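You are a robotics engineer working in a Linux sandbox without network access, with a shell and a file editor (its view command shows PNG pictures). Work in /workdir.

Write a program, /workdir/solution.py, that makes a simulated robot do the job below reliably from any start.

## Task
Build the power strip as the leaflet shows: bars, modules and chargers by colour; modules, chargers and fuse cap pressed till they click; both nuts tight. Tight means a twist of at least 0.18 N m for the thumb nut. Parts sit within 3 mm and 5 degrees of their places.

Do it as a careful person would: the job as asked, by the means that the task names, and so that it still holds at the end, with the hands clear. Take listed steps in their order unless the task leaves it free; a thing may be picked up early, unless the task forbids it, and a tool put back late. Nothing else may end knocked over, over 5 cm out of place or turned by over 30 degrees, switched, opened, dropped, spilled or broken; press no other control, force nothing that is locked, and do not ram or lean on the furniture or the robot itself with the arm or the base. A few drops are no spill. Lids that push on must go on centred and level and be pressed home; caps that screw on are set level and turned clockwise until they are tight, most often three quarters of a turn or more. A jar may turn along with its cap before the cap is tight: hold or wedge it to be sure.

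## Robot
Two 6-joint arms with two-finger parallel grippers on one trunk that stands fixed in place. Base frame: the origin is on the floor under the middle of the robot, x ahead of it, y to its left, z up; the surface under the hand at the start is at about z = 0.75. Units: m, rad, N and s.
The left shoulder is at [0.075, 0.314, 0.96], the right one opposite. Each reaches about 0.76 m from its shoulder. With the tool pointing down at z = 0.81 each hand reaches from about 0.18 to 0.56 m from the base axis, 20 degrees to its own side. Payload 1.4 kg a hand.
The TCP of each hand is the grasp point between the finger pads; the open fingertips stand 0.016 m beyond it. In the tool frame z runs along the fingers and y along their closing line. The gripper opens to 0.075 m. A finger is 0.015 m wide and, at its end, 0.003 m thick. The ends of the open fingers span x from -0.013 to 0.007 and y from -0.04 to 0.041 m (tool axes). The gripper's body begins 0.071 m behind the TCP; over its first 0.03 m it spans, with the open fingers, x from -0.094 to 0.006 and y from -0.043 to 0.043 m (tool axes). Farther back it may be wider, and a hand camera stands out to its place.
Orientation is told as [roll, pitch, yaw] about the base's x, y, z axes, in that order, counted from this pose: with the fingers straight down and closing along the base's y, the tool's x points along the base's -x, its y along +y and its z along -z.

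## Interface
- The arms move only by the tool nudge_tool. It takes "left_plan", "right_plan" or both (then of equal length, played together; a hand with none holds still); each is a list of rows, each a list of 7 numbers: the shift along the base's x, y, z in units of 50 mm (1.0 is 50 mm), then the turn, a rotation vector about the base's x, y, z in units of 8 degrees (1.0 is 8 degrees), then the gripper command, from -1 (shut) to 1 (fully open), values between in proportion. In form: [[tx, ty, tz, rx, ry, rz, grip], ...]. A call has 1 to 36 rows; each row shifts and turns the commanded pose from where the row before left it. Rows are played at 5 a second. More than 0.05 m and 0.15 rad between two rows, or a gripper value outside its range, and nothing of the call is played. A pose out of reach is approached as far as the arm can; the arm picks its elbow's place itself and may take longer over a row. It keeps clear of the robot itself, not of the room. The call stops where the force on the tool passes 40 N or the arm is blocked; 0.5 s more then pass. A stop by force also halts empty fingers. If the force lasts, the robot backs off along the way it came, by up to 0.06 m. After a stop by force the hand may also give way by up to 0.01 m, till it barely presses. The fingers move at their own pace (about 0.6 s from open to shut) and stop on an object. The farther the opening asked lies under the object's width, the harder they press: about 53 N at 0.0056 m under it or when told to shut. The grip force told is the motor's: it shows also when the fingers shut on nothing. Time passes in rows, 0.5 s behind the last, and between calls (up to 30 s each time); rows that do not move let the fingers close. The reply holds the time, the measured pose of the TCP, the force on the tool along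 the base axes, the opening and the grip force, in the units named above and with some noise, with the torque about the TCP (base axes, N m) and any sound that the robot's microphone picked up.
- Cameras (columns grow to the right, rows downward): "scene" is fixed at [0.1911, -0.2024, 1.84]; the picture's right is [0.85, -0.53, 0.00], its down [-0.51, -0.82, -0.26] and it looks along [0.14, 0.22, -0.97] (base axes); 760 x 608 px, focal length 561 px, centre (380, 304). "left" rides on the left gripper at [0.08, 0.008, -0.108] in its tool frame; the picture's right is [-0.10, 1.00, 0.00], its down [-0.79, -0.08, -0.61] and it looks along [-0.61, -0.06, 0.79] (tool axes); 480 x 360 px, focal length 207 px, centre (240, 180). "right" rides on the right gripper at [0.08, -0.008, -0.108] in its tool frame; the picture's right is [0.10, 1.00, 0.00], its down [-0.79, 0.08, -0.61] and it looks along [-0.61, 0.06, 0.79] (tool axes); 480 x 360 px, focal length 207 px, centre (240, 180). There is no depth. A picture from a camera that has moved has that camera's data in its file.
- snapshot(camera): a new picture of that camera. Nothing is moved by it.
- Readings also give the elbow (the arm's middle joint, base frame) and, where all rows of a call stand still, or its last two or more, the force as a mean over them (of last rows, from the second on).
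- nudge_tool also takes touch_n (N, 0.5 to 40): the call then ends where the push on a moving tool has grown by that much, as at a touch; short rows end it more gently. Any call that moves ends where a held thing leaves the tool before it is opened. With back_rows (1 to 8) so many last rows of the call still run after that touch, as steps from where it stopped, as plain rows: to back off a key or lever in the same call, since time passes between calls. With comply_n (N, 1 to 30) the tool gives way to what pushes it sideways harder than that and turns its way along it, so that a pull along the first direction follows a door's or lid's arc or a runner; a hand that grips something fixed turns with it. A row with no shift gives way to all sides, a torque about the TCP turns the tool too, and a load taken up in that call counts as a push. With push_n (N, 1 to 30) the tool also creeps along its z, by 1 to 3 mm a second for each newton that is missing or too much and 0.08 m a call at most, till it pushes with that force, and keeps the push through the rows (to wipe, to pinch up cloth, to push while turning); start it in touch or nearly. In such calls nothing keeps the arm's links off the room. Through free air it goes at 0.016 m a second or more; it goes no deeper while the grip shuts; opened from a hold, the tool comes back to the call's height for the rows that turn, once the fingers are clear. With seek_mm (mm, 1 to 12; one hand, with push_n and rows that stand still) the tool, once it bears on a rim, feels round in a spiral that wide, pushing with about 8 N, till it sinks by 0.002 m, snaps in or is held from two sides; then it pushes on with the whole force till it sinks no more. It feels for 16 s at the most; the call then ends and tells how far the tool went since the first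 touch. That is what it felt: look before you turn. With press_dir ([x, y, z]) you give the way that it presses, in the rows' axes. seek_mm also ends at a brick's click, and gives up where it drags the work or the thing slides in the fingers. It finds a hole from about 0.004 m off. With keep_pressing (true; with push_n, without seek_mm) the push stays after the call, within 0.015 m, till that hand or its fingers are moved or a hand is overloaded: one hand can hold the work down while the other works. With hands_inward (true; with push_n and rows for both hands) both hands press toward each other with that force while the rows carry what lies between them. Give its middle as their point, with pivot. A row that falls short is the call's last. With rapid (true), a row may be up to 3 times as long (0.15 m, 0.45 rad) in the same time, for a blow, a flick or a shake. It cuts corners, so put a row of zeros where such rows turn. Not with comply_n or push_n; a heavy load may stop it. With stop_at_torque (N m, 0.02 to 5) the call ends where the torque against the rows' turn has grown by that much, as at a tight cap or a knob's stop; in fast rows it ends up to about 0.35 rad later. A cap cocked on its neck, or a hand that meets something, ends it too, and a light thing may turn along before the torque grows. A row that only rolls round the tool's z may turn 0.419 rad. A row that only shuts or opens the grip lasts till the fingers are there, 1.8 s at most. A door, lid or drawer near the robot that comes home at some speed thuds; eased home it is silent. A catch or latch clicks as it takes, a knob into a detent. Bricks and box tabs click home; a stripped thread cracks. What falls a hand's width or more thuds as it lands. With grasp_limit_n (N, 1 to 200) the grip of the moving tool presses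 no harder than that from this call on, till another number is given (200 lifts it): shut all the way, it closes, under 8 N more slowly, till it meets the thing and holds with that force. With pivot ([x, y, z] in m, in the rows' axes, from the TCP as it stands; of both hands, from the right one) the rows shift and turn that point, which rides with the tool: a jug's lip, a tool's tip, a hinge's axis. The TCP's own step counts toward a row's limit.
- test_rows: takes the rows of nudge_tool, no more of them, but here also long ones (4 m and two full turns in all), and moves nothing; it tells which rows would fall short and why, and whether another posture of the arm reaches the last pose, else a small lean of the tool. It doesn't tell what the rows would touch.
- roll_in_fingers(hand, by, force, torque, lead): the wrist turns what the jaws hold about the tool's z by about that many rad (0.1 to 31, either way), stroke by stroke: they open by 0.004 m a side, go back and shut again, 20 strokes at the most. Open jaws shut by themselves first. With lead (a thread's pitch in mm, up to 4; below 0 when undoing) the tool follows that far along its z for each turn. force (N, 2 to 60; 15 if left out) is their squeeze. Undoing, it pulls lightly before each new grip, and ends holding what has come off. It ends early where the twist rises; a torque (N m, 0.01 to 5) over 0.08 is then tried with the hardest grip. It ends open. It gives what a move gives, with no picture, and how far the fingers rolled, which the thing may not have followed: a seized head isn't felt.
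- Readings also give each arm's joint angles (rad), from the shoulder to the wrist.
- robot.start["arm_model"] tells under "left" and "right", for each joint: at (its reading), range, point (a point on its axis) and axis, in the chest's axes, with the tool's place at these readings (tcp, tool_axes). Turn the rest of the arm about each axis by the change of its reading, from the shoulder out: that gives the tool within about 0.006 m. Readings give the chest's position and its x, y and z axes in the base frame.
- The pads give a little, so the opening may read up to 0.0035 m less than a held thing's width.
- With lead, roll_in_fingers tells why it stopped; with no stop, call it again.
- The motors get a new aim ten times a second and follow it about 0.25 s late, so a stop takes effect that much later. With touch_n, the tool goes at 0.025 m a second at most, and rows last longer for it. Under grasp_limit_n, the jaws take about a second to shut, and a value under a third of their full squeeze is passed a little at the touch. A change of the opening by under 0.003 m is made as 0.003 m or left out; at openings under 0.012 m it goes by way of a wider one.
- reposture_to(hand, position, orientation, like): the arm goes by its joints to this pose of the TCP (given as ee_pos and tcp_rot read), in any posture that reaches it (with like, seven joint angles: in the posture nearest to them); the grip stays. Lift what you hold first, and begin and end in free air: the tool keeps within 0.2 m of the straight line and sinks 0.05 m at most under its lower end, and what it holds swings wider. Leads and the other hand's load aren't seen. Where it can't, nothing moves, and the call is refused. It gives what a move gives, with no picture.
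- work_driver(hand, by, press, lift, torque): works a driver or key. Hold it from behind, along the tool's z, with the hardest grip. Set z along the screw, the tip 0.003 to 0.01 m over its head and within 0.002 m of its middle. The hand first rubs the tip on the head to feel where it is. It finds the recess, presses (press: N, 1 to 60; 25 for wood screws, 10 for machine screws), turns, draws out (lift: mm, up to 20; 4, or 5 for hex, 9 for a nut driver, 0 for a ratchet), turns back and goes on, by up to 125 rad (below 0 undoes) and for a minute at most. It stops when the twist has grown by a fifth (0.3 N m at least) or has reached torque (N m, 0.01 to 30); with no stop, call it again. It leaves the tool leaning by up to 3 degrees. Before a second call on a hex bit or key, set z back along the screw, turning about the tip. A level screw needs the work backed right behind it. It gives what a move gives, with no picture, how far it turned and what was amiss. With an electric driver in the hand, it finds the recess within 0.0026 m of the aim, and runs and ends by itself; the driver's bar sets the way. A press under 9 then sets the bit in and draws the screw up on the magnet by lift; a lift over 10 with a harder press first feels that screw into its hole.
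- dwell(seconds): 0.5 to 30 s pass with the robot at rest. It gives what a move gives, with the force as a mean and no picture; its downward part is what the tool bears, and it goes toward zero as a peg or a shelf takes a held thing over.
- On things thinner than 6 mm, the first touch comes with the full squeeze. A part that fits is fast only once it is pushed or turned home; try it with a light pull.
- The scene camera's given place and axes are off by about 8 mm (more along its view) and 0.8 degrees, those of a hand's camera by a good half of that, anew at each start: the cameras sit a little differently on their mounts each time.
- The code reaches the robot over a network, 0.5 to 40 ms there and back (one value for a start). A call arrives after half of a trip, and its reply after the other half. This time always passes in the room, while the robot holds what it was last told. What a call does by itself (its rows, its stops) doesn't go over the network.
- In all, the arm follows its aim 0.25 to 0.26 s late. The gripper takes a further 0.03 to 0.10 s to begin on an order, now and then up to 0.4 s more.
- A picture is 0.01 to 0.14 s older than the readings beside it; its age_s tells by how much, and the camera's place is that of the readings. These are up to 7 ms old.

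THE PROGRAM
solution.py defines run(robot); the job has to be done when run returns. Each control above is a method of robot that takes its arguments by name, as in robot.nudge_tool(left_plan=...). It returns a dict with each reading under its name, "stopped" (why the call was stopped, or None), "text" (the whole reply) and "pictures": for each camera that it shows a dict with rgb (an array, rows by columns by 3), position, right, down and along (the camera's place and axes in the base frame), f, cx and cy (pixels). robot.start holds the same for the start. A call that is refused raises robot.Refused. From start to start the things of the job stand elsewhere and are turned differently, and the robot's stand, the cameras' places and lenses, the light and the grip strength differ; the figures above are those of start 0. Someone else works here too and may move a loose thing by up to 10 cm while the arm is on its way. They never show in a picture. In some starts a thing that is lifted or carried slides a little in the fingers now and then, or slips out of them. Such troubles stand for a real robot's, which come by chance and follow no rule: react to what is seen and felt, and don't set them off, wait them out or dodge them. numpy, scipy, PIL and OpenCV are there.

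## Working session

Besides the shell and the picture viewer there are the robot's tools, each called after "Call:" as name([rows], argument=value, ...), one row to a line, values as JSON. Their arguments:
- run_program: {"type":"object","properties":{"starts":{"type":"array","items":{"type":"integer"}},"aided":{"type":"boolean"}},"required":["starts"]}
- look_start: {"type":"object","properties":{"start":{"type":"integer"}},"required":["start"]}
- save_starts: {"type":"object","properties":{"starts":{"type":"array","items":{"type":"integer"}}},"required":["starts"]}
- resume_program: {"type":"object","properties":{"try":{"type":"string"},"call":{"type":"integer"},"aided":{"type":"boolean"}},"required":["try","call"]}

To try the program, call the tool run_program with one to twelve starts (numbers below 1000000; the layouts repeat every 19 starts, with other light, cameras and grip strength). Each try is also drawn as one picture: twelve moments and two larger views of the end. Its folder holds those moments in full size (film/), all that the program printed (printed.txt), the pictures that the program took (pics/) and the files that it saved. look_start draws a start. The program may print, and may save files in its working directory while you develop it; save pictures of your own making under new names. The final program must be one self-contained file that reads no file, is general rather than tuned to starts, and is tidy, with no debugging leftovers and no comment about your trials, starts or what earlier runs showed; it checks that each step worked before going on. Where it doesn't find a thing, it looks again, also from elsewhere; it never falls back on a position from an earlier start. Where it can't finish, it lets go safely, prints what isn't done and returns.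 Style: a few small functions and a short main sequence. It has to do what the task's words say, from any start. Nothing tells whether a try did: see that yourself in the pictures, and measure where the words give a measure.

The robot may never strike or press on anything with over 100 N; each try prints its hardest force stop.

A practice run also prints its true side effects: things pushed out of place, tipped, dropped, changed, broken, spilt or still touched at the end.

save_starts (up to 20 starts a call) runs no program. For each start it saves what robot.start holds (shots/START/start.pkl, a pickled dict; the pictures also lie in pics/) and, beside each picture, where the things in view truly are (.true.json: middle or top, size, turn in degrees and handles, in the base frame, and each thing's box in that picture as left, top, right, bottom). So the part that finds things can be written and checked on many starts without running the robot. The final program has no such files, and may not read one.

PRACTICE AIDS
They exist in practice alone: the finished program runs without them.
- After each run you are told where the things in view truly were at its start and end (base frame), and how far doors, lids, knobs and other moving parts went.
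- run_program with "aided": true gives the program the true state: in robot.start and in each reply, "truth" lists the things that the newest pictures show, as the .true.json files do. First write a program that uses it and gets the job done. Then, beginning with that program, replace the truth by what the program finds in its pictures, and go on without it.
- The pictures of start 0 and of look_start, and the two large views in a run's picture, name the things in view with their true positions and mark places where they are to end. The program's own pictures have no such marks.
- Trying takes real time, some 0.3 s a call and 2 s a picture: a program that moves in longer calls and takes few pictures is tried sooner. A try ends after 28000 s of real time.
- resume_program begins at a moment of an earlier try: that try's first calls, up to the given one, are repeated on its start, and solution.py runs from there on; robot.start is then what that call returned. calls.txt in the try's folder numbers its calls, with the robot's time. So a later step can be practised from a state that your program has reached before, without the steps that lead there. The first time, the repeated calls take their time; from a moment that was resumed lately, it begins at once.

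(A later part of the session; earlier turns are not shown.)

```bash
cd /workdir && cat src/k_skills.py src/y_job.py
```

```text
# ---------------------------------------------------------------- picking up and setting down

def backed(hand, height):
    """A tool pose drawn up along the fingers' faces."""
    return moved(hand, unit(Z - hand[2, 1] * hand[:3, 1]) * height)


def park(rig, arm):
    if not arm.held and size(gap(arm.where(), lookout(arm, *PARKED))[:3]) > 0.04:
        rig.follow(arm, route(rig.world, arm, lookout(arm, *PARKED)))


def travel(rig, arm, T):
    park(rig, rig.other(arm))
    rig.follow(arm, route(rig.world, arm, T), rest=2)


def distance(part, point):
    inside = apply(inv(part.where()), point)
    return size(inside - np.clip(inside, part.shape.low, part.shape.high))


def slips(part, eye=None):
    """How a part may have moved since it was last seen: it slides down and swings between the fingers, or is nudged on the table.

    Left out is what this eye could not tell: a hand sees its own bar edge on, the other one sees small parts
    from too far, and a shaded bar shows no ends."""
    if not isinstance(part.parent, Arm):
        return [] if part.parent else [np.diag(doubt((4, 4, 0), (0, 0, 1.5 if part.long else 6)) ** 2)]
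    slide = np.r_[part.parent.where()[2, :3] * [4 * MM, 0, 4 * MM], 0, 0, 0]
    swing = carried(PAD, part.local)[:, 4] * 6 * DEG
    if eye and (part.kind == "bar" if eye is part.parent else not part.long):
        return []
    if part.shape is SHADED_BAR:
        return [np.diag(doubt(0.2, 0.2) ** 2) + np.outer(swing, swing) / 4]
    return [np.diag(doubt((2 if part.long else 0.8, 0.3, 1.5), 0.5) ** 2) + np.outer(slide, slide) + np.outer(swing, swing)]


def look(rig, arm, *wanted):
    """Measures the wanted things and those near a hand in a new picture. Gives those that are where they should be.

    The fuse is too slim to be told from the fingers that hold it."""
    view, world = rig.view(arm), rig.world
    near = [p for p in world.parts if p.kind != "leaflet" and not (p.kind == "fuse" and p is arm.held)
            and (p in wanted or distance(p, arm.where()[:3, 3]) < 0.08)]
    for part in near:
        if part.shape is SHADED_BAR and part.parent is rig.other(arm):
            world.loosen(part, slips(part)[0] / 16)
    seen = [p for p in sorted(near, key=lambda p: p is not arm.held) if (world.see(arm, view, p, slips(p, arm)) or 0) >= p.proof]
    return seen + [part.parent for part in seen]


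def screened(arm):
    """Tells whether the robot's chest is in the way of a hand's camera."""
    return overhang(apply(arm.where(), SIGHT_LINE)) > 0.012


def sunk(world, part):
    """A part's pose, lowered onto whatever lies under it."""
    return raised(part.where(), -max(Relief(world, [part]).room(part.where()[None], part.shape.points, 0)[0], 0))


def view_from(rig, arm, T):
    arm.opening = OPEN
    travel(rig, arm, T)
    return rig.view(arm)


def examine(rig, part, record=0.6):
    """Looks at a dropped part from near by and from three sides. Tells whether it is there."""
    world, place, views = rig.world, apply(part.where(), part.shape.middle), []
    for side in (-80, 0, 80):
        posts = np.array([hand_pose(place + Z * height, side + yaw, pitch) @ shifted(z=-30)
                          for height in (0.03, 0.06) for yaw in (-25, 0, 25) for pitch in (-15, 5, 25, 45)])
        costs = hand_costs(rig.arms, Relief(world), raised(posts, -0.01), 0.06) + 50 * posts[:, 2, 3]
        if np.isfinite(costs.min()):
            views.append(view_from(rig, rig.arms[costs.min(1).argmin()], posts[costs.min(0).argmin()]))
    part.inspected, record = True, record - 0.15 * (part.kind == "fuse")
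    with world.looking_back():
        return not views or settle_on(world, views, part, with_tumbles(world, views, part, [(part.where(), doubt(2, 3))]), record)


def find_again(rig, part):
    """Looks for a part around where it was last, then from ever more places. After many failures it may have been knocked over."""
    last, views = sunk(rig.world, part), []
    posts = [(arm, lookout(arm, *place)) for arm in rig.arms for place in other_lookouts()]
    posts.sort(key=lambda post: size(post[1][:3, 3] - last[:3, 3]))
    part.shape, part.inspected = SHAPES[part.name], False
    part.dropped = (part.dropped or len(part.failed) > 2) and last[0, 3] > 0 and not part.long
    for group, reach, record in ((posts[:4], 0.16, 0.6), (posts[4:8], 0.3, 0.55), (posts[8:], 0.3 if part.dropped else 2, 0.4)):
        views += [view_from(rig, *post) for post in sorted(group, key=lambda post: post[0].side)]
        if identify(rig, views, part, size(GRID - last[:2, 3]) < reach, [(last, doubt(mm, mm)) for mm in (2, 5, 10)]):
            if part.parent or not part.dropped or examine(rig, part, record):
                return
    part.parent, part.local = None, last
    raise Trouble("it was not found")


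def inspect(rig, arm, part):
    """Makes sure, from near by, that a part does not lie in a way that only looks alike."""
    part.inspected, before = True, part.where()
    guesses = [(T, lying_doubt(part, 4, 4)) for T in lookalikes(part, before)]
    if len(guesses) > 1 and not part.long:
        views, known = [rig.view(arm)], rig.world.saved()
        if not settle_on(rig.world, views, part, guesses) or size(gap(part.where(), before)[3:]) < 1:
            return rig.world.restore(known)
        raise Trouble("it lies another way round")


def gape(world, part, hand, width):
    """How far the fingers can open around a part."""
    relief = Relief(world, [part])
    fitting = [extra for extra, margin in GAPES if relief.room(hand[None], fingers_at(width + extra), margin)[0] > 0]
    return min(width + max(fitting, default=GAPES[-1][0] + MM), OPEN)


def let_go(rig, arm, part):
    arm.held = None
    rig.ease(arm)
    rig.grip(arm, gape(rig.world, part, arm.where(), arm.width + MM))
    rig.line(arm, backed(arm.where(), 0.045))


def scoop(rig, arm, hand, width):
    """Sets the fingertips on the table beside a flat part, and slides them outward off whatever lies in front of it."""
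    rig.line(arm, hand, press=5, learn=0)
    arm.opening = width + 2 * MM
    rig.line(arm, moved(hand, hand[:3, 1] * np.sign(hand[0, 1]) * 6 * MM), 0.002, press=2, learn=0)
    rig.follow(arm, [arm.q], press=6, learn=0)


def approach(rig, arm, part, grasp, width):
    """Brings the open fingers around a part, looking at it on the way."""
    tips = apply(part.where() @ grasp, fingers_at(width + 0.025))[:, 2].min()
    clear = apply(part.where(), part.shape.corners)[:, 2].max() - tips + 6 * MM
    arm.opening = min(width + 0.025, OPEN)
    above = backed(part.where() @ grasp, clear + 0.02)
    travel(rig, arm, moved(above, X * overhang(apply(above, SIGHT_LINE))))
    if not part.inspected:
        inspect(rig, arm, part)
    for _ in range(2):
        if part not in look(rig, arm, part) and not screened(arm):
            rig.world.forget(part)
            raise Trouble("it is not where it was")
        hand = part.where() @ grasp
        arm.opening = gape(rig.world, part, hand, width)
        rig.reach(arm, backed(hand, clear), 1.5 * MM)
    rig.reach(arm, hand, (2.5 if part.kind == "bar" else 1.2) * MM)
    if clear < 11 * MM:
        scoop(rig, arm, hand, width)


def holds(arm):
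    return arm.held and arm.width > max(arm.held_width - 5 * MM, 0.8 * MM)


def lift(rig, arm):
    """Draws the held part up, ever harder if it sticks."""
    top = raised(arm.where(), 0.03)
    for pull in (0, 3, 6, 10, 15, 21):
        rig.line(arm, top, 0.006, press=-pull, learn=0)
        if arm.where()[2, 3] > top[2, 3] - 0.014:
            break
    else:
        raise Trouble("it is stuck")
    if pull:
        rig.follow(arm, [arm.q], learn=0)


def pick(rig, arm, part, taken, held, width):
    world, giver, tips = rig.world, part.parent, not np.allclose(taken, held)
    part.taken, leans = part.where() @ taken, size(gap(taken, held)[3:]) > 14 * DEG
    approach(rig, arm, part, taken @ shifted(z=-6 * leans), width)
    if leans:
        rig.line(arm, part.where() @ taken, press=2, learn=0)
    look(rig, arm); told(part)  #D
    part.homes += [part.where()] * (giver not in rig.arms)
    for squeeze in (6,) if tips else (15,) if width == 18 * MM else (15, 200) if part.long else (200,):
        rig.grip(arm, 0, squeeze)
    if not max(width - 4 * MM, MM) < arm.width < width + (6 if tips else 4) * MM:
        raise Trouble("the fingers did not close on it")
    world.attach(part, arm, doubt((0.5, 4, 0.5), (40 if tips else 3, 1, 5)))
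    world.expect(part, inv(held), doubt((50, 0.5, 50), (1, 50, 1)))
    arm.held, arm.held_width, part.shape = part, width, SHAPES[part.name]
    if giver in rig.arms:
        let_go(rig, giver, part)
    else:
        lift(rig, arm)
    if tips:
        rig.grip(arm, 0)
    if part not in look(rig, arm, part) and not ((part.long or part.kind == "fuse" or screened(arm)) and holds(arm)):
        raise Trouble("it is not held as it should be")
    told(part); note("in hand", gap(part.local, inv(held)), arm.width)  #D


def on_free_spots(rig, part, rests):
    """Poses at which a part rests in one of these ways, where it lies or where other parts lay."""
    spots = rig.spots + [part.where()[:2, 3]] * (part.parent is None)
    stops = np.concatenate([pose([*spot, 0]) @ turned(Z, yaw) @ rests for spot in spots for yaw in range(0, 360, 15)])
    return list(stops[Relief(rig.world, [part]).room(stops, part.shape.points[::3], 4) > -MM])


def free_stops(rig, part):
    """Poses at which a part can be left for a while; for the plate, farther out on its stand."""
    tipped = part.parent is None and part.tipped()
    if part.kind == "plate" and part.parent is None and part.where()[0, 3] < CHEST_HIGH[0] + 0.07:
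        return [moved(part.where(), X * out) for out in (0.02, 0.026, 0.032)]
    if part.long or part.kind == "fuse" and not tipped:
        return []
    return on_free_spots(rig, part, [lying(part.shape, pose(axes=part.where()[:3, :3])) if tipped else usual_rests(part)[-1]])


def set_down(rig, arm, T):
    part = arm.held
    travel(rig, arm, raised(T, 0.02) @ inv(part.local))
    look(rig, arm)
    with suppress(Trouble):
        rig.reach(arm, raised(T, 5 * MM) @ inv(part.local), 1.5 * MM)
    rig.line(arm, T @ inv(part.local), 0.004, press=1.5, learn=0)
    part.shape = SHAPES[part.name]
    rig.world.put(part, None, T, lying_doubt(part, 3, 4))
    let_go(rig, arm, part)


def offer(rig, part):
    """Lifts a bar that lies flat by its edges and holds it up tilted, so that the other hand can take it by its faces."""
    T = part.where()
    side = 1 if T[1, 3] > 0 else -1
    lying_ahead = turned(Z, 90 * np.sign(T[1, 0]) - heading(T[:3, 0])) @ pose(axes=T[:3, :3])
    meeting = pose([0.35, -0.06 * side, 0.87]) @ turned(Z, -50 * side) @ turned(Y, -45) @ lying_ahead
    arm, grasp, _ = cheapest_way(rig.world, part, Grasps(part, [45 * side * np.sign(T[1, 0])]), [meeting], [])
    pick(rig, arm, part, *grasp)
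    travel(rig, arm, meeting @ inv(part.local))
    return Grasps(part, [-10 * side * np.sign(T[1, 0])])


LEANS = np.array([hand_pose(Z * 0, 0, pitch) for pitch in range(-40, 56, 5)])


def put_away(rig, arm):
    """Sets the held part down where it came from or on a free spot: upright, or else so that it can be taken to be turned on."""
    part, stands, relief = arm.held, arm.held.kind in FALLEN_HOLDS, Relief(rig.world, [arm.held])
    tilted = on_free_spots(rig, part, [lying(part.shape, lean @ part.local) for lean in LEANS]) if stands else []
    stops = np.array([*part.homes, *free_stops(rig, part), *tilted])
    hands, tilts = stops @ inv(part.local), stands * tilt(stops)
    costs = hand_costs([arm], relief, hands, arm.width, 0.02)[0] + 0.3 * tilts
    again = [hand_costs(rig.arms, relief, hands[tilts > 55] @ PAD @ turned(Y, pitch) @ inv(PAD), arm.width, 0.045) for pitch in (-65, 65)]
    costs[tilts > 55] += np.min(again, (0, 1)).clip(0, 15)
    set_down(rig, arm, stops[costs.argmin()] if np.isfinite(costs.min()) else sunk(rig.world, part))


def turn_up(rig, part):
    """Takes up a fallen part, turns it as near to upright as the hand can, and lets it tip the rest of the way."""
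    grasps = Grasps(part)
    grasps.costs += 0.6 * tilt(LEANS[:, None] @ np.linalg.inv(grasps.held)).min(0)
    arm, grasp, _ = cheapest_way(rig.world, part, grasps, [part.where()], [])
    pick(rig, arm, part, *grasp)
    put_away(rig, arm)
    note("TURNED", part.name, tilt(part.where()))  #D
    if not examine(rig, part):
        find_again(rig, part)


def roomiest_step(relief, part):
    """The short step over the table that frees a part best and brings it within easier reach."""
    steps, lowest = np.c_[disc(0.05), np.zeros((16, 4))], apply(part.where(), part.shape.corners)[:, 2].min()
    ends = [many_moved(raised(part.where(), TABLE - lowest), steps * share) for share in (0.5, 1)]
    crowding = sum(relief.room(end, part.shape.points, margin) < -4 * MM for end in ends for margin in (0, 4, 7, 12, 18))
    return steps[np.argmin(crowding + 300 * (ends[1][:, 0, 3] - 0.42) ** 2 + RANDOM.random(len(steps)))]


def drag(rig, part):
    """Draws a part that no hand can take aside, with the shut fingertips pressed on its top."""
    relief, above = Relief(rig.world, [part]), pose(apply(part.where(), part.shape.middle) + Z) @ DOWN
    top, step = above[:3, 3] - Z * part.shape.cast(inv(above) @ part.where(), Z[None])[0], roomiest_step(relief, part)
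    hands = np.array([hand_pose(top, yaw, pitch) @ shifted(z=-16) for yaw in range(-120, 121, 15) for pitch in range(0, 56, 5)])
    costs = hand_costs(rig.arms, relief, hands, 0, 0.02)
    if np.isfinite(costs.min()):
        arm, hand = rig.arms[costs.min(1).argmin()], hands[costs.min(0).argmin()]
        arm.opening = 0
        travel(rig, arm, raised(hand, 0.02))
        rig.reach(arm, raised(hand, 0.01), 2 * MM)
        for T in (hand, moved(hand, step)):
            rig.line(arm, T, 0.004, press=3, learn=0)
        part.parent, part.local = None, moved(part.where(), step)
        rig.line(arm, raised(arm.where(), 0.03))
        find_again(rig, part)


def lose(rig, part):
    """Notes that a part has left the hand. Right over its seat it has dropped into it; else it has to be looked for."""
    if part.seat is not None and size(offset(rig, part, part.seat)[:3] * [1, 1, 0.1]) < 4 * MM:
        _, _, depth, pushes = FITS[part.kind]
        return rig.world.put(part, rig.chassis, raised(part.seat, depth * MM * (len(pushes) > 1)), doubt((1, 1, 3), 2))
    part.dropped = True
    rig.world.attach(part, None, doubt(1, 1))
    rig.world.forget(part)


def measure_held(rig, arm):
    """Measures the held part anew; a small one that does not show has slid far down."""
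    part = arm.held
    part.shape = SHAPES[part.name]
    rig.world.attach(part, arm, slips(part)[0] * part.long)
    if part not in look(rig, arm, part) and not (part.long or part.kind == "fuse"):
        rig.world.put(part, arm, inv(arm.where()) @ raised(part.where(), -0.014), slips(part)[0])
        look(rig, arm, part)


def free_hands(rig, for_good=False):
    """Empties the hands after trouble. On its way to its seat, a part that cannot be left on the table is kept for another try."""
    for arm in rig.arms:
        part = arm.held
        if holds(arm):
            measure_held(rig, arm)
            if for_good or part.seat is None or free_stops(rig, part):
                put_away(rig, arm)
        elif part or arm.opening == 0:
            if part:
                lose(rig, part)
            let_go(rig, arm, part)


# ---------------------------------------------------------------- putting in place

# For each kind: its height in place, how far above that it meets a rim, and is past it (mm), and the pushes that seat it (N).
CLICK = [14, 22, 29, 34, 34]
TIGHT = 0.36
FITS = {"bar": (17, 20, 4, [5]), "deck": (28, 41, 31, [4]), "module": (33.1, 4, 3, CLICK), "block": (33, 36, 28, [4]),
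        "plate": (53, 16, 3, [6]), "nut": (63, 6, 3, [2]), "fuse": (49, 16, 14.5, [14, 22, 30, 30]), "cap": (61, 12, 2.8, CLICK),
        "charger": (61.4, 16, 13, CLICK)}


def seats(part, end=0):
    """The poses on the chassis at which a part is in its place."""
    colour = "black" if part.kind in ("fuse", "cap") else part.name.split()[0]
    x, y = (0, BARS[colour]) if part.kind == "bar" else (BAYS.get(colour, end * STUD), 0)
    yaws = range(0, 360, {"deck": 360, "nut": 15, "fuse": 15, "cap": 15}.get(part.kind, 180))
    rolls = (0, 180) if part.kind == "bar" else (0,)
    return [shifted(x, y, FITS[part.kind][0]) @ turned(Z, yaw) @ turned(X, roll) for yaw in yaws for roll in rolls]


def offset(rig, part, seat):
    return gap(inv(rig.chassis.where()) @ part.where(), seat)


def holding_at(rig, part, seat, step):
    """The tool pose that holds a part this step away from its seat."""
    return rig.chassis.where() @ moved(seat, np.array(step)) @ inv(part.local)


def post_watcher(rig, arm, part, seat):
    """Brings the free hand's camera to where it sees a part go into its seat from the side."""
    place, worker = (rig.chassis.where() @ seat)[:3, 3], apply(holding_at(rig, part, seat, Z * 0), BULK_POINTS)
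    y = arm.side * max(place[1] * arm.side + (0.22 if part.long else 0.17), (worker[:, 1] * arm.side).max() + 0.125, -0.02)
    arm.opening = 0.02
    posts = np.array([hand_pose([place[0] + 0.03 - pitch * 2 * MM, y, 0.89], -10 * arm.side, pitch) for pitch in (5, 15, 25, 35)])
    travel(rig, arm, posts[reach_costs(arm, posts).argmin()])
    return arm


def watch_strip(rig, eyes, part):
    """Measures a part over the strip, and makes sure that the strip is where it was, or finds where it has been moved."""
    before = rig.world.saved()
    for spread in (0, 10, 30, 60):
        rig.world.loosen(rig.chassis, doubt((spread, spread, 0), (0, 0, spread / 10)))
        if all(rig.chassis in look(rig, eye, part, rig.chassis) for eye in eyes[::-1]):
            return
        rig.world.restore(before)
    if not any(rig.chassis in look(rig, eye, rig.chassis) for eye in eyes):
        raise Trouble("the chassis is not where it was")


def height_over(rig, part, seat):
    """How far a part's higher end is over its seat."""
    step = offset(rig, part, seat)
    return step[2] + abs(step[4]) * 0.135 * part.long


def astray(rig, part, seat):
    """How far a part's farther end is beside its seat."""
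    step = np.abs(offset(rig, part, seat))
    return step[1] + step[5] * 0.135 * part.long


def press_home(rig, arm, eyes, seat, pushes):
    """Pushes the held part down ever harder. Tells whether it snapped in or, if it is not meant to, got all the way down."""
    rig.line(arm, holding_at(rig, arm.held, seat, Z * 0), 0.005, press=1, learn=0)
    note("  off", offset(rig, arm.held, seat))  #D
    for push in pushes:
        if rig.follow(arm, [arm.q], rest=3, press=push, learn=0) or "snap" in rig.heard:
            break
    for ease in (3, 0.5)[push < 10:]:
        rig.follow(arm, [arm.q], press=ease, learn=0)
    rig.world.loosen(rig.chassis, doubt((1, 1, 0), (0, 0, 0.3)))
    for eye in eyes * (pushes is not CLICK):
        look(rig, eye, arm.held, rig.chassis)
    note("PRESSED", "snap" in rig.heard, push, offset(rig, arm.held, seat))  #D
    return "snap" in rig.heard if pushes is CLICK else height_over(rig, arm.held, seat) < 4 * MM


def shake(rig, arm, start):
    """Rubs a part that is caught on the studs to and fro, in ever new directions, while it presses lightly."""
    angles = start + np.arange(7) * 154 * DEG
    rig.follow(arm, [arm.q + arm.strain(4 * np.r_[np.cos(a), np.sin(a), 0, 0, 0, 0]) for a in angles] + [arm.q], press=2, learn=0)
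    rig.world.loosen(rig.chassis, doubt((1, 1, 0), (0, 0, 0.3)))


def search_step(rig, part, misses):
    """Where to try after so many misses: along a spiral that is as wide as the part's place is uncertain."""
    slopes = rig.world.relative(part, rig.chassis)[1][:2]
    stride = np.linalg.cholesky(slopes @ rig.world.cov @ slopes.T / 6 + np.eye(2) * (0.35 * MM) ** 2)
    return stride @ [np.cos(2.4 * misses), np.sin(2.4 * misses)] * np.sqrt(max(misses - 1, 0) * (1 + len(part.failed)))


def work_in(rig, arm, eyes, seat):
    """Lowers the held part into its seat; where it lands on a rim, it is lifted and tried at a new spot."""
    part, misses, stalls, last = arm.held, 0, 0, np.inf
    _, rim, depth, pushes = FITS[part.kind]
    hosts = [p for p in rig.kit if p.kind == "module" and p.fitted and abs(p.seat[0, 3] - seat[0, 3]) < part.shape.high[0]]
    seat = moved(seat, sum([offset(rig, host, host.seat)[:3] / len(hosts) for host in hosts], Z * 0) * [1, 1, 0])
    while misses < 14:
        felt = height_over(rig, part, seat)
        for eye in eyes:
            look(rig, eye, part, rig.chassis, *hosts)
        height = height_over(rig, part, seat)
        stalls = 0 if max(felt, height) < last - MM else stalls + 1
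        inside = height < depth * MM or "snap" in rig.heard
        if inside and press_home(rig, arm, eyes, seat, pushes):
            return
        blocked = bool(inside or stalls > 1 or stalls and arm.force[2] > 1.8)
        misses, depth = misses + blocked, height / MM - 1 if inside else depth + 0.3 * blocked
        if blocked and part.kind == "bar" and height > 15 * MM:
            step = offset(rig, part, seat)
            seat = moved(seat, X * (step[0] + 2.5 * MM * np.sign(step[4])))
        rise = 5 * MM if blocked else -max((4 + 3 * stalls) * MM, 0.6 * (height - rim * MM))
        aside = search_step(rig, part, misses)
        if blocked and part.kind == "plate" and height < 13 * MM and misses % 4:
            shake(rig, arm, misses)
        else:
            rig.follow(arm, arm.joints_for([holding_at(rig, part, seat, [*aside, height + rise * share]) for share in (0.5, 1)]),
                       learn=0.5 if height + rise > (rim + 2) * MM else np.array([0.4, 0.4, 0, 0, 0, 0.4]) * (not stalls))
        last = np.inf if blocked else height
        note("  off", round(height * 1e3, 1), offset(rig, part, seat), aside * 1e3, blocked, arm.force)  #D
    raise Trouble("it does not go in")


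def sits(rig, eyes, part, seat):
    """Tells whether a part that has been let go shows in its seat."""
    if part.kind == "fuse":
        rig.world.put(part, rig.chassis, seat, doubt(1, 2))
    seen = any([part in look(rig, eye, part) for eye in eyes])
    note("PLACED", part.name, seen, offset(rig, part, seat)); told(part); told(rig.chassis)  #D
    return seen and np.hypot(astray(rig, part, seat), 0.75 * offset(rig, part, seat)[2]) < (2.4 if part.kind == "bar" else 3.3) * MM


def fit(rig, arm, part, seat):
    """Puts the held part into its seat, lets go, and checks that it has stayed there."""
    inject(rig, arm, part, holding_at(rig, part, seat, Z * (FITS[part.kind][1] + 25) * MM))  #D
    travel(rig, arm, holding_at(rig, part, seat, Z * (FITS[part.kind][1] + 25) * MM))
    eyes, rig.heard = [arm, post_watcher(rig, rig.other(arm), part, seat)], ""
    keep("over " + part.name, rig)  #D
    watch_strip(rig, eyes, part)
    if part.kind == "bar":
        part.shape, part.measured_in = SHADED_BAR, None
    work_in(rig, arm, eyes, seat)
    if part.kind == "bar" and astray(rig, part, seat) > 2 * MM:
        raise Trouble("it has missed its clips")
    part.fitted = FITS[part.kind][3] is CLICK
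    rig.world.attach(part, rig.chassis, doubt(1.5, 2))
    let_go(rig, arm, part)
    if not (sits(rig, eyes, part, seat) or part.fitted):
        raise Trouble("it does not sit in its place")
    rig.world.expect(part, seat, doubt((1, 1, 1), (0.3, 0.3, 30)) if part.kind in ("nut", "fuse", "cap") else doubt((1, 0.8, 0.3), (0.3, 0.3, 1)))
    part.fitted = True


def twist_home(rig, arm):
    """Twists ever harder; tells whether what is held withstands the twist of a tight nut."""
    for twist in np.arange(0.5, 1.5, 0.1):
        rig.follow(arm, [arm.q], rest=2, press=2, twist=twist, learn=0)
        if arm.torque[2] > TIGHT:
            return True
    return False


def tighten(rig, nut):
    """Screws a nut down by quarter turns till it is tight."""
    stroke = np.array([turned(Z, -angle) for angle in np.arange(0, 106, 7.5)])
    grasps = np.array([shifted(z=8) @ turned(Z, yaw) @ turned(Y, -pitch) @ DOWN @ inv(PAD)
                       for yaw in np.arange(22.5, 360, 45) for pitch in range(-10, 41, 5)])
    costs = np.array([reach_costs(arm, nut.where() @ stroke[:, None] @ grasps, 0.01).clip(0, 99).mean(0) for arm in rig.arms])
    arm, grasp = rig.arms[costs.min(1).argmin()], grasps[costs.min(0).argmin()]
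    approach(rig, arm, nut, grasp, 26.4 * MM)
    joints, opening = arm.joints_for(nut.where() @ stroke[:13] @ grasp), arm.opening
    rig.world.put(nut, rig.chassis, raised(nut.seat, -5.5 * MM), doubt((0.5, 0.5, 2), (0.3, 0.3, 15)))
    for _ in range(50):
        rig.grip(arm, 0)
        nut.strokes += 1
        if rig.follow(arm, joints[1:], press=2, learn=0, stop_at_torque=0.15) and twist_home(rig, arm):
            rig.follow(arm, [arm.q], learn=0)
            note("TIGHT", _, arm.torque[2])  #D
            if nut.strokes < 12:
                raise Trouble("it jams on its thread")
            return let_go(rig, arm, nut)
        rig.grip(arm, opening)
        rig.follow(arm, joints[size(joints - arm.q).argmin()::-1], learn=0.3)
    nut.fitted = False
    raise Trouble("it does not get tight")


def fetch(rig, part, places):
    """Takes a part up so that it can be brought to one of its places, if need be by way of spots from where it can be taken better."""
    part.seat, part.fitted = None, False
    for _ in range(6):
        if part.fallen():
            turn_up(rig, part)
            continue
        grasps = offer(rig, part) if part.kind == "bar" and part.tipped() else Grasps(part)
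        stops = free_stops(rig, part)
        arm, grasp, index = cheapest_way(rig.world, part, grasps, [rig.chassis.where() @ seat for seat in places], stops)
        pick(rig, arm, part, *grasp)
        if index < len(places):
            return places[index]
        set_down(rig, arm, stops[index - len(places)])
    raise Trouble("it cannot be taken the right way round")


# ---------------------------------------------------------------- the job

ATTEMPTS = 8


def leaflet_steps(rig):
    """Each part with its places, in the leaflet's order; parts of one kind go from left to right."""
    leftward, steps = np.sign(rig.chassis.where()[1, 0]), []
    for kind in FITS:
        parts = sorted([part for part in rig.kit if part.kind == kind], key=lambda part: -part.where()[1, 3] * (kind != "bar"))
        ends = (leftward, -leftward) if kind in ("block", "nut") else repeat(0)
        steps += sorted(zip(parts, map(seats, parts, ends)), key=lambda step: -leftward * step[1][0][0, 3])
    return steps


def install(rig, part, places):
    """Does what is still to be done for one part: find it, fetch it, fit it and, if it is a nut, tighten it."""
    try:
        if part not in rig.world.parts:
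            find_again(rig, part)
        if part.stuck > 1:
            part.stuck = 1
            drag(rig, part)
        if not (part.fitted and size(offset(rig, part, part.seat)[:2]) < 5 * MM):
            if part.parent not in rig.arms:
                part.seat = fetch(rig, part, places)
            fit(rig, part.parent, part, part.seat)
        if part.kind == "nut":
            tighten(rig, part)
    except Trouble:
        part.failed.append(part.taken)
        raise


def attempt(rig, name, step, *details):
    """Tries a step till it has worked, and tells whether it did."""
    for _ in range(ATTEMPTS):
        try:
            free_hands(rig)
            step(rig, *details)
            return True
        except Trouble as trouble:
            print(f"{name}: {trouble}")
            note("TROUBLE", name, trouble); keep("trouble", rig)  #D
    return False


def withdraw(rig):
    free_hands(rig, for_good=True)
    for arm in sorted(rig.arms, key=lambda arm: -arm.where()[2, 3]):
        park(rig, arm)
```

```bash
cd /workdir && cat src/a_geo.py src/b_shape.py src/c_parts.py src/d_view.py
```

```text
import time  #D
from contextlib import contextmanager, suppress
from functools import lru_cache
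from itertools import product, repeat

import cv2
import numpy as np
from scipy import fft
from scipy.spatial import ConvexHull
from scipy.spatial.transform import Rotation

MM, DEG = 1e-3, np.pi / 180
TABLE = 0.75
X, Y, Z = np.eye(3)


# ---------------------------------------------------------------- poses

def turn(vector):
    return cv2.Rodrigues(np.array(vector, float))[0]


def turn_vector(matrix):
    return Rotation.from_matrix(matrix).as_rotvec()


def pose(place=(0, 0, 0), axes=np.eye(3)):
    T = np.eye(4)
    T[:3, :3], T[:3, 3] = axes, place
    return T


def turned(axis, degrees):
    return pose(axes=turn(axis * degrees * DEG))


def shifted(x=0.0, y=0.0, z=0.0):
    """A shift given in millimetres."""
    return pose(np.array([x, y, z]) * MM)


def inv(T):
    return pose(-T[:3, :3].T @ T[:3, 3], T[:3, :3].T)


def apply(T, points):
    return points @ T[:3, :3].T + T[:3, 3]


def apply_each(poses, points):
    return points @ poses[:, :3, :3].transpose(0, 2, 1) + poses[:, None, :3, 3]


def moved(T, step):
    """T shifted by step[:3] and turned about its own origin by step[3:], along the parent's axes."""
    return pose(T[:3, 3] + step[:3], turn(step[3:]) @ T[:3, :3] if len(step) > 3 else T[:3, :3])


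def many_moved(T, steps):
    poses = np.tile(T, (len(steps), 1, 1))
    poses[:, :3, 3] += steps[:, :3]
    poses[:, :3, :3] = Rotation.from_rotvec(steps[:, 3:]).as_matrix() @ T[:3, :3]
    return poses


def gap(T, origin):
    """The step that moves origin to T."""
    return np.r_[T[:3, 3] - origin[:3, 3], turn_vector(T[:3, :3] @ origin[:3, :3].T)]


def size(v):
    return np.linalg.norm(v, axis=-1)


def unit(v):
    return v / np.maximum(size(v), 1e-12)[..., None]


def heading(v):
    return np.arctan2(v[1], v[0]) / DEG


def tilt(T):
    return np.arccos(np.clip(T[..., 2, 2], -1, 1)) / DEG


def cross_matrix(v):
    return np.array([[0, -v[2], v[1]], [v[2], 0, -v[0]], [-v[1], v[0], 0]])


def carried(origin, place):
    """How a step of a frame at origin moves a frame at place that rides on it."""
    matrix = np.eye(6)
    matrix[:3, 3:] = cross_matrix(origin[:3, 3] - place[:3, 3])
    return matrix


def both(axes):
    return np.kron(np.eye(2), axes)


def doubt(mm, degrees):
    """Standard deviations of a pose."""
    return np.r_[np.ones(3) * mm * MM, np.ones(3) * degrees * DEG]


# ---------------------------------------------------------------- shapes

class Shape:
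    """Convex solids, each (corners in mm, colour, edge radius), with sample points on their edges."""

    def __init__(self, solids, spacing=2.0, least=1):
        self.solids = [corners * MM for corners, _, _ in solids]
        self.corners, self.body = np.vstack(self.solids), max(self.solids, key=lambda solid: np.ptp(solid, axis=0).prod())
        self.colours = np.array([COLOURS[colour] for _, colour, _ in solids])
        self.matt = np.array([colour not in ("chrome", "brass", "hole") for _, colour, _ in solids])
        planes, rows, self.first, offset = [], [], [], 0
        for index, (corners, colour, radius) in enumerate(solids):
            hull = ConvexHull(corners * MM)
            printed = np.ptp(corners, axis=0).min() < 0.15
            self.first.append(sum(map(len, planes)))
            planes.append(np.unique(hull.equations.round(7), axis=0))
            for a, b in {(a, b) for a, near in enumerate(hull.neighbors) for b in near if a < b}:
                na, nb = hull.equations[a, :3], hull.equations[b, :3]
                i, j = np.intersect1d(hull.simplices[a], hull.simplices[b])
                if na @ nb > 0.9999 or colour == "shade" or (colour == "gleam" and corners[i, 0] == corners[j, 0]) or (printed and i < len(corners) / 2):
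                    continue
                count = int(max(least, round(size(corners[i] - corners[j]) / spacing)))
                rows += [[offset + i, offset + j, (k + 0.5) / count, index, radius * MM, *na, *nb] for k in range(count)]
            offset += len(corners)
        self.planes = np.vstack(planes).astype(np.float32)
        rows = np.array(rows)
        self.ends, self.part = rows[:, :2].astype(int), rows[:, 2:3]
        start, end = self.corners[self.ends.T]
        self.points, self.tangents = start + (end - start) * self.part, unit(end - start)
        self.owner, self.radius = rows[:, 3].astype(int), rows[:, 4:5]
        self.faces, self.lines = rows[:, 5:].reshape(-1, 2, 3), self.ends @ [len(self.corners), 1]
        self.low, self.high = self.corners.min(0), self.corners.max(0)
        self.middle = np.average([solid.mean(0) for solid in self.solids], 0, [np.ptp(solid, axis=0).prod() for solid in self.solids])

    def cast(self, T, rays):
        """Depth and solid first met by each camera ray, with the shape at T in the camera's frame."""
        normals = self.planes[:, :3] @ T[:3, :3].T.astype(np.float32)
        height = (normals @ T[:3, 3] - self.planes[:, 3]).astype(np.float32)
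        slope = normals @ rays.T.astype(np.float32) + np.float32(1e-12)
        depth = height[:, None] / slope
        enter = np.maximum.reduceat(np.where(slope < 0, depth, 0), self.first)
        leave = np.minimum.reduceat(np.where(slope > 0, depth, 9), self.first)
        enter[(enter >= leave) | (enter <= 0)] = 9
        return enter.min(0), enter.argmin(0)


def prism(outline, z0, z1, colour, at=(0, 0), radius=0.0):
    outline = np.array(outline, float) + at
    return np.vstack([np.c_[outline, np.full(len(outline), z)] for z in (z0, z1)]), colour, radius


def oblong(length, width, corner=0.0):
    signs = np.array([[1, 1], [-1, 1], [-1, -1], [1, -1]])
    angles = np.linspace(0, 90, 4) * DEG if corner else [0]
    return [s * [length / 2 - corner, width / 2 - corner] + corner * np.array([np.cos(a + k * np.pi / 2), np.sin(a + k * np.pi / 2)])
            for k, s in enumerate(signs) for a in angles]


def disc(diameter, sides=16):
    angles = np.arange(sides) * 2 * np.pi / sides
    return np.c_[np.cos(angles), np.sin(angles)] * diameter / 2


def decal(outline, z, colour, at=(0, 0)):
    return prism(outline, z, z + 0.1, colour, at)


def bore(diameter, height):
    return [decal(disc(diameter, 12), height, "hole"), prism(disc(diameter, 12), 0, -0.1, "hole")]


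COLOURS = {
    "slate": (0.43, 0.44, 0.45), "black": (0.24, 0.24, 0.25), "hole": (0.05, 0.05, 0.05), "grey": (0.60, 0.61, 0.63),
    "silver": (0.95, 0.96, 0.97), "white": (1.05, 1.05, 1.05), "brown": (0.50, 0.33, 0.23), "green": (0.28, 0.60, 0.35),
    "blue": (0.26, 0.43, 0.79), "red": (0.86, 0.29, 0.26), "tan": (0.66, 0.46, 0.29), "brass": (0.64, 0.53, 0.26),
    "orange": (1.06, 0.62, 0.30), "yellow": (0.91, 0.73, 0.22), "chrome": (0.7, 0.7, 0.7), "paper": (0.8, 0.8, 0.76),
    "gleam": (0.58, 0.50, 0.27), "shade": (0.18, 0.18, 0.15), "ochre": (0.50, 0.38, 0.08)}
BARS = {"brown": -19, "green": 0, "blue": 19}
BAYS = {"black": -125, "grey": -75, "white": -25, "red": 25, "blue": 75, "green": 125}
CHARGERS = ("white", "red", "blue")
ENDS = (-1, 1)
STUD, STUD_TOP = 172, 69


def chassis_solids():
    solids = [prism(oblong(390, 74), 2, 8, "slate")]
    for end in ENDS:
        solids += [prism(oblong(43.5, 57.5), 8, 28, "black", (end * 168.2, 0)),
                   prism(disc(5.1, 12), 28, STUD_TOP, "chrome", (end * STUD, 0))]
    for colour, y in BARS.items():
        solids.append(decal(oblong(200, 6.2), 8, colour, (0, y)))
        solids += [prism(oblong(12, 3), 8, 19, colour, (end * 135.3, y + side * 3.8)) for end in ENDS for side in ENDS]
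    return solids


def bar_solids(colour):
    return [prism(oblong(289, 3), -9, 9, "brass", radius=1), prism(oblong(220, 3.2), -5.4, 5.4, colour)]


def deck_solids():
    solids = [prism(oblong(380, 56, 4), 0, 5, "tan")]
    for end in ENDS:
        solids += [decal(disc(6.2, 12), 5, "hole", (end * STUD, 0)), prism(oblong(299, 2), 5, 9, "tan", (0, end * 23.5)),
                   prism(oblong(2, 45), 5, 9, "tan", (end * 148.5, 0))]
    solids += [prism(oblong(5, 45), 5, 9, "tan", (x, 0)) for x in range(-100, 101, 50)]
    return solids + [decal(oblong(42.5, 42.5), 5, colour, (x, 0)) for colour, x in BAYS.items()]


def module_solids(colour):
    labels = [decal(oblong(15, 4.4), 28, "grey", (0, 16.1 * end)) for end in ENDS]
    tops = {"black": [prism(disc(13.6), 28, 32, "black"), decal(disc(7.4, 12), 32, "hole"), *labels],
            "grey": [prism(oblong(15.6, 23.7), 28, 30.5, "red")],
            "green": [decal(oblong(4.6, 12.4), 28, "hole", (8 * end, 0)) for end in ENDS]}
    slots = [decal(oblong(7, 2.4), 28, "hole", (0, 6.35 * end)) for end in ENDS]
    body = [prism(oblong(44, 44), 0, 8, colour, radius=0.5), prism(oblong(40, 40, 3), 8, 28, colour, radius=0.5)]
    return body + tops.get(colour, slots)


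def plate_solids():
    solids = [prism(oblong(8.7, 41.3), 0, 4, "silver", (x, 0)) for x in range(-100, 101, 50)]
    for end in ENDS:
        outline = [p for p in oblong(380, 58, 4) if p[0] * end > 0] + [(end * 145.65, side * 29) for side in ENDS]
        solids += [prism(outline, 0, 4, "silver"), decal(disc(6.2, 12), 4, "slate", (end * STUD, 0)),
                   prism(oblong(291.3, 8.35), 0, 4, "silver", (0, end * 24.825))]
    return solids


def nut_solids():
    return [prism(disc(28.8, 8), 3.3, 17, "black"), prism(disc(16), 0, 3.3, "brass"), *bore(6.2, 17)]


def fuse_solids(caps):
    return [prism(disc(6, 12), 6, 26, "paper"), prism(disc(6.3, 12), 0, 6, caps), prism(disc(6.3, 12), 26, 32, caps)]


def charger_solids(colour):
    blades = [prism(oblong(6.3, 1.5), -16, 0, "chrome", (0, 6.35 * end)) for end in ENDS]
    return [prism(oblong(22, 33, 4), 0, 44, colour, radius=1.5), decal(oblong(5, 12.5), 44, "hole"), *blades]


def holder_solids(length, width, height, holes):
    tabs = [prism(oblong(12, 14), 0, 2, "grey", (end * (length / 2 + 6), 0)) for end in ENDS]
    return [prism(oblong(length, width, 4), 0, height, "grey"), *tabs] + [decal(disc(17), height, "black", (x, 0)) for x in holes]


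def finger_solids(side):
    rings = [[(x, side * y, z) for x in xy[:2] for y in xy[2:]] for z, *xy in FINGER_LEVELS]
    return [(np.array(a + b), "black", 0) for a, b in zip(rings, rings[1:])]


# Levels of a finger: z, then x of its far and near edge, then y of its inner and outer face.
FINGER_LEVELS = np.array([(-69, -72, 5, 4, 25.3), (-51.3, -65, 6.9, 3.3, 23.8), (-12.1, -29, 6.5, 0.9, 7.6), (15, -4.2, 6.3, 0.2, 2.7)])
SHAPES = {name: Shape(solids) for name, solids in {
    "chassis": chassis_solids(), "deck": deck_solids(), "face plate": plate_solids(),
    **{colour + " bar": bar_solids(colour) for colour in BARS},
    **{colour + " module": module_solids(colour) for colour in BAYS},
    **{colour + " charger": charger_solids(colour) for colour in CHARGERS},
    "end block": [prism(oblong(34, 56, 4), 0, 20, "orange", radius=0.7), *bore(6.2, 20)],
    "thumb nut": nut_solids(),
    "fuse": fuse_solids("chrome"),
    "fuse cap": [prism(disc(20.3, 24), 0, 24, "yellow", radius=0.5), prism(disc(14), 0, -0.1, "ochre")],
    "leaflet foot": [prism(oblong(3, 428), 0, 3, "grey", (x, 0)) for x in (-4, 4)],
    "fuse holder": holder_solids(30, 26, 12, []), "charger holder": holder_solids(174, 40, 20, [-58, 0, 58])}.items()}
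SHAPES["leaflet"] = Shape([prism(oblong(200 - x, 422), 1.73 * x, 1.73 * x + 9, "paper", (100 + x / 2, 0)) for x in range(0, 176, 5)], 20)
# Over the dark chassis, a bar shows only by its gleaming edge.
SHADED_BAR = Shape([prism(oblong(289, 3), -9, 9, "shade")] + [prism(oblong(289, 3), 9 * end, 9.1 * end, "gleam") for end in ENDS], 4, 12)
# Against the table, the caps of the fuse look dark.
FALLEN_FUSE = Shape(fuse_solids("slate"), 1.5)
# What is left standing where the deck and the plate lay.
STAND = prism(oblong(236, 80), -12, 4, "grey")[0] * MM
FINGERS = {side: Shape(finger_solids(side)) for side in ENDS}
PALM = Shape([prism(oblong(100, 90), -125, -66, "black", (-44, 0))])
CHEST = Shape([prism(oblong(326, 900), 820, 880, "black")], 20)
FINGER_OUTLINE = np.array([(-44.8, 2.1, -29.1), (-16.7, 0.2, 1.2), (-4.2, 0.2, 15.05), (6.05, 0.33, 15), (6.3, 2.73, 14.95),
                           (6.5, 7.63, -12.2), (6.9, 23.75, -51.4), (4.1, 25.3, -66.5)]) * MM


# ---------------------------------------------------------------- pictures

OPPONENT = np.array([[0.33, 0.33, 0.33], [0.7, -0.7, 0], [0.4, 0.4, -0.8]], np.float32)


class View:
    """One picture, in brightness and two colour channels, scaled so that the table is white."""

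    def __init__(self, picture, arm=None, postures=None):
        self.arm, self.postures, self.free = arm, postures, None
        self.focal, self.centre = picture["f"], np.array([picture["cx"], picture["cy"]]) - 0.5
        rgb = np.asarray(picture["rgb"], np.float32)
        self.extent = np.array(rgb.shape[1::-1])
        few = rgb[::4, ::4].reshape(-1, 3)
        grey = few[np.ptp(few, axis=1) <= 0.3 * few.max(1) + 5]
        low, high = np.percentile(grey.sum(1), [70, 92])
        white = grey[(grey.sum(1) >= low) & (grey.sum(1) <= high)].mean(0)
        self.image = rgb / np.maximum(white, 40) @ OPPONENT.T

    def pixels(self, points):
        return self.centre + self.focal * points[..., :2] / np.maximum(points[..., 2:], 1e-3)

    def rays(self, pixels):
        return np.c_[(pixels - self.centre) / self.focal, np.ones(len(pixels))]

    def inside(self, pixels, margin=3):
        return ((pixels >= margin) & (pixels <= self.extent - 1 - margin)).all(-1)

    @lru_cache(12)
    def slopes(self, blur):
        smooth = cv2.GaussianBlur(self.image, (0, 0), blur)
        return [cv2.Scharr(smooth, -1, k, 1 - k, scale=np.hypot(blur, 1.1) * 2.5 / 32) for k in (1, 0)]

    def change(self, pixels, across, blur):
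        """Change of colour over an edge at these pixels (samples x places x 2), along each sample's normal."""
        pixels = np.ascontiguousarray(pixels, np.float32)
        return sum(cv2.remap(slope, pixels, None, cv2.INTER_LINEAR) * across[:, k, None, None].astype(np.float32)
                   for k, slope in enumerate(self.slopes(blur)))


def first_hit(view, scene, pixels):
    """Depth and colour that the scene, a list of (shape, pose in the camera's frame), shows at the pixels."""
    depth, colour = np.full(len(pixels), 9.0), np.ones((len(pixels), 3))
    for shape, T in scene:
        corners = apply(T, shape.corners)
        box = view.pixels(corners)
        near = np.flatnonzero(((pixels >= box.min(0)) & (pixels <= box.max(0))).all(1))
        if len(near) and corners[:, 2].max() > 0:
            hit, solid = shape.cast(T, view.rays(pixels[near]))
            closer = hit < depth[near]
            depth[near[closer]], colour[near[closer]] = hit[closer], shape.colours[solid[closer]]
    return depth, colour


def visible_edges(view, shape, T, others=(), most=500):
    """The edge points of a shape at T that nothing hides from the view."""
    points, faces = apply(T, shape.points), shape.faces @ T[:3, :3].T
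    facing = np.einsum("nfk,nk->nf", faces, points) < 0
    rim, outward = facing[:, 0] != facing[:, 1], unit(faces.sum(1))
    sharp = (faces[:, 0] * faces[:, 1]).sum(1) < 0.8
    keep = np.flatnonzero((rim | (sharp & facing.all(1))) & (points[:, 2] > 0.02) & view.inside(view.pixels(points)))
    keep = keep[np.argsort(np.random.default_rng(0).random(len(keep)) * points[keep, 2] ** 2)[:3 * most]]
    points, outward, radius = points[keep], outward[keep], shape.radius[keep] * sharp[keep, None]
    side = unit(np.cross(points, shape.tangents[keep] @ T[:3, :3].T))
    side *= np.where((side * outward).sum(1) < 0, -1, 1)[:, None]
    across = unit(side[:, :2])
    probes = view.pixels(points) + np.array([-1.3, -0.25, 0.25, 1.3])[:, None, None] * across
    depth, colour = first_hit(view, [(shape, T), *others], probes.reshape(-1, 2))
    depth, colour = depth.reshape(4, -1) - points[:, 2], colour.reshape(4, -1, 3)
    slack = np.where(sharp[keep], 1.5, 6) * points[:, 2] / view.focal
    contrast = (colour[2] + colour[3] - colour[0] - colour[1]) / 2 @ OPPONENT.T
    bend = np.abs(depth[0] - depth[1] - depth[2] + depth[3]) + np.abs(depth[1] - depth[2] - (depth[0] - depth[3]) / 5.2)
    own = (colour[1] == shape.colours[shape.owner[keep]]).all(1)
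    good = own & (depth[1:3].min(0) > -slack) & (depth.min(0) > -6 * slack) & ((size(contrast) > 0.05) | (bend > 0.4 * slack))
    contrast[(colour[1:3] == COLOURS["chrome"]).all(2).any(0)] = 0
    contrast[(colour[1:3] == COLOURS["brass"]).all(2).any(0), 0] = 0
    points += radius * (np.where(rim[keep, None], side, outward) - 1.41 * outward)
    good = np.flatnonzero(good)[:most]
    return Edges(view, apply(inv(T), points[good]), across[good], contrast[good], keep[good])


class Edges:
    """Edge points of one thing, their normals in a view, and the change of colour expected over each."""

    def __init__(self, view, points, across, contrast, index=None):
        self.view, self.points, self.across, self.plain, self.index = view, points, across, size(contrast) < 0.16, index
        self.gain = np.ones(contrast.shape, np.float32)
        self.gain[:, 0] = np.where(size(contrast[:, 1:]) > 0.14, np.minimum(2 * np.abs(contrast[:, 0]), 0.5), 1)
        self.contrast = np.float32(contrast * self.gain)
        self.weight = np.where(self.plain, 0.4, 1.0)

    def strength(self, pixels, blur):
        """How like its expected edge each point's surroundings are at these pixels; 1 is a clear edge."""
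        change = self.view.change(pixels, self.across, blur) * self.gain[:, None]
        along = np.einsum("nkc,nc->nk", change, unit(self.contrast))
        astray = np.sqrt(np.maximum(np.einsum("nkc,nkc->nk", change, change) - along ** 2, 0))
        coloured = (along - 0.6 * astray) / (0.03 + 0.25 * size(self.contrast)[:, None])
        return np.where(self.plain[:, None], np.abs(change[..., 0]) / 0.09, np.maximum(coloured, 0))

    def scores(self, poses, blur):
        """Share of the edges that the picture bears out, for each of many poses."""
        points = np.einsum("kij,nj->nki", poses[:, :3, :3], self.points, optimize=True) + poses[:, :3, 3]
        return self.weight @ np.tanh(0.6 * self.strength(self.view.pixels(points), blur)) / max(self.weight.sum(), 1e-9)

    def offsets(self, T, reach):
        """Pixels from each point to the nearest fitting edge, its weight, and how a step of T changes them."""
        points = apply(T, self.points)
        steps = np.arange(-reach - 0.5, reach + 0.6, 0.5)
        s = self.strength(self.view.pixels(points)[:, None] + steps[:, None] * self.across[:, None], 0.7)
        peak = (s[:, 1:-1] >= s[:, :-2]) & (s[:, 1:-1] > s[:, 2:]) & (s[:, 1:-1] > 0.45)
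        merit = peak * np.tanh(0.6 * s[:, 1:-1]) * np.exp(-0.8 * (steps[1:-1] / reach) ** 2)
        row, best = np.arange(len(s)), merit.argmax(1) + 1
        before, top, after = s[row, best - 1], s[row, best], s[row, best + 1]
        offset = steps[best] + 0.25 * np.clip((after - before) / np.maximum(2 * top - before - after, 1e-6), -1, 1)
        pull = np.c_[self.across, -(self.across * points[:, :2]).sum(1) / points[:, 2]] * self.view.focal / points[:, 2:]
        slope = np.c_[pull, np.cross(points - T[:3, 3], pull)]
        return offset, self.weight * (merit.max(1) > 0) * np.minimum(top, 1), slope


def best_guess(sights, shape, T, spread):
    """The best-fitting of many poses drawn around T with this covariance, narrowed down round by round.

    Each sight is a view, the pose of T's frame before its camera, and the other shapes that it shows."""
    random, root = np.random.default_rng(1), np.linalg.cholesky(spread + 1e-14 * np.eye(6))
    mean, shrunk, best = np.zeros(6), np.eye(6), T
    for _ in range(7):
        draws = mean + np.vstack([np.zeros(6), random.normal(size=(700, 6))]) @ shrunk.T
        poses, scores, scatter = many_moved(T, draws @ root.T), -0.002 * size(draws) ** 2, 0
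        for view, frame, others in sights:
            edges, shown = visible_edges(view, shape, frame @ best, others, 160), frame @ poses
            if len(edges.points) >= 10:
                scatter = np.median([size(view.pixels(shown[:, :3, :3] @ p + shown[:, :3, 3]).std(0)) for p in edges.points[:9]])
                scores += edges.scores(shown, float(np.clip(np.round(scatter / 3), 1, 4))) / len(sights)
        order = np.argsort(-scores)[:30]
        mean, best = draws[order[0]], poses[order[0]]
        if scatter < 2.5 / len(sights):
            break
        shrunk = np.linalg.cholesky(np.cov(draws[order].T) + 0.05 * shrunk @ shrunk.T)
    return best


def colour_votes(view, shape, T, others):
    """For pixels that should show a shape: the brightness expected there, and whether the colour is like its own."""
    inner = shape.body.min(0) + np.ptp(shape.body, axis=0) * np.random.default_rng(3).uniform(0.15, 0.85, (200, 3))
    pixels = view.pixels(apply(T, inner))
    pixels = pixels[view.inside(pixels)].round()
    depth, solid = shape.cast(T, view.rays(pixels))
    shown = (depth < first_hit(view, others, pixels)[0]) & shape.matt[solid]
    seen, wanted = view.image[tuple(pixels[shown].astype(int).T[::-1])], shape.colours[solid[shown]] @ OPPONENT.T
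    tint, hue = seen[:, 1:] / (seen[:, :1] + 0.05), wanted[:, 1:] / (wanted[:, :1] + 0.05)
    nearest = hue * np.clip((tint * hue).sum(1) / (size(hue) ** 2 + 1e-6), 0.35, 1.8)[:, None]
    light = seen[:, 0] / wanted[:, 0]
    return np.c_[wanted[:, 0], (size(tint - nearest) < 0.13 + 0.12 * size(nearest)) & (light > 0.25) & (light < 2.2)]


def colour_fit(votes):
    """From 0.3 to 1: how well the worst of a shape's main colours is borne out."""
    groups = [votes[votes[:, 0] == light, 1] for light in np.unique(votes[:, 0])]
    return min([1.0] + [0.3 + 1.2 * group.mean() for group in groups if len(group) > max(15, len(votes) / 4)])


def weigh(lines, weight, slope, offset):
    """Least-squares sums for edge points, where each straight line may show a quarter of a pixel off as a whole."""
    rows, members = np.c_[slope, offset], (np.unique(lines)[:, None] == lines) * weight
    sums = members @ rows
    total = rows.T @ (rows * weight[:, None]) - sums.T @ (sums / (members.sum(1, keepdims=True) + 16))
    return total[:6, :6], total[:6, 6]


def fit_shape(view, shape, expected, spread, others):
    """Fits a shape to a view. Gives its pose, the share of edges found, and the evidence as (information, pull)."""
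    T, prior = best_guess([(view, np.eye(4), others)], shape, expected, spread), np.linalg.inv(spread + 1e-14 * np.eye(6))
    for reaches in ((3, 2.5), (2, 1.5, 1.5)):
        edges = visible_edges(view, shape, T, others)
        if len(edges.points) < 10:
            return T, 0.0, None
        for reach in reaches:
            offset, weight, slope = edges.offsets(T, reach)
            share = edges.weight @ ((weight > 0) & (np.abs(offset) < 0.9)) / edges.weight.sum()
            information, pull = weigh(shape.lines[edges.index], 4 * weight / (1 + (3 * offset / reach) ** 2), slope, offset)
            pull += information @ gap(T, expected)
            T = moved(expected, np.linalg.solve(information + prior, pull))
    return T, share, (information, pull)
```

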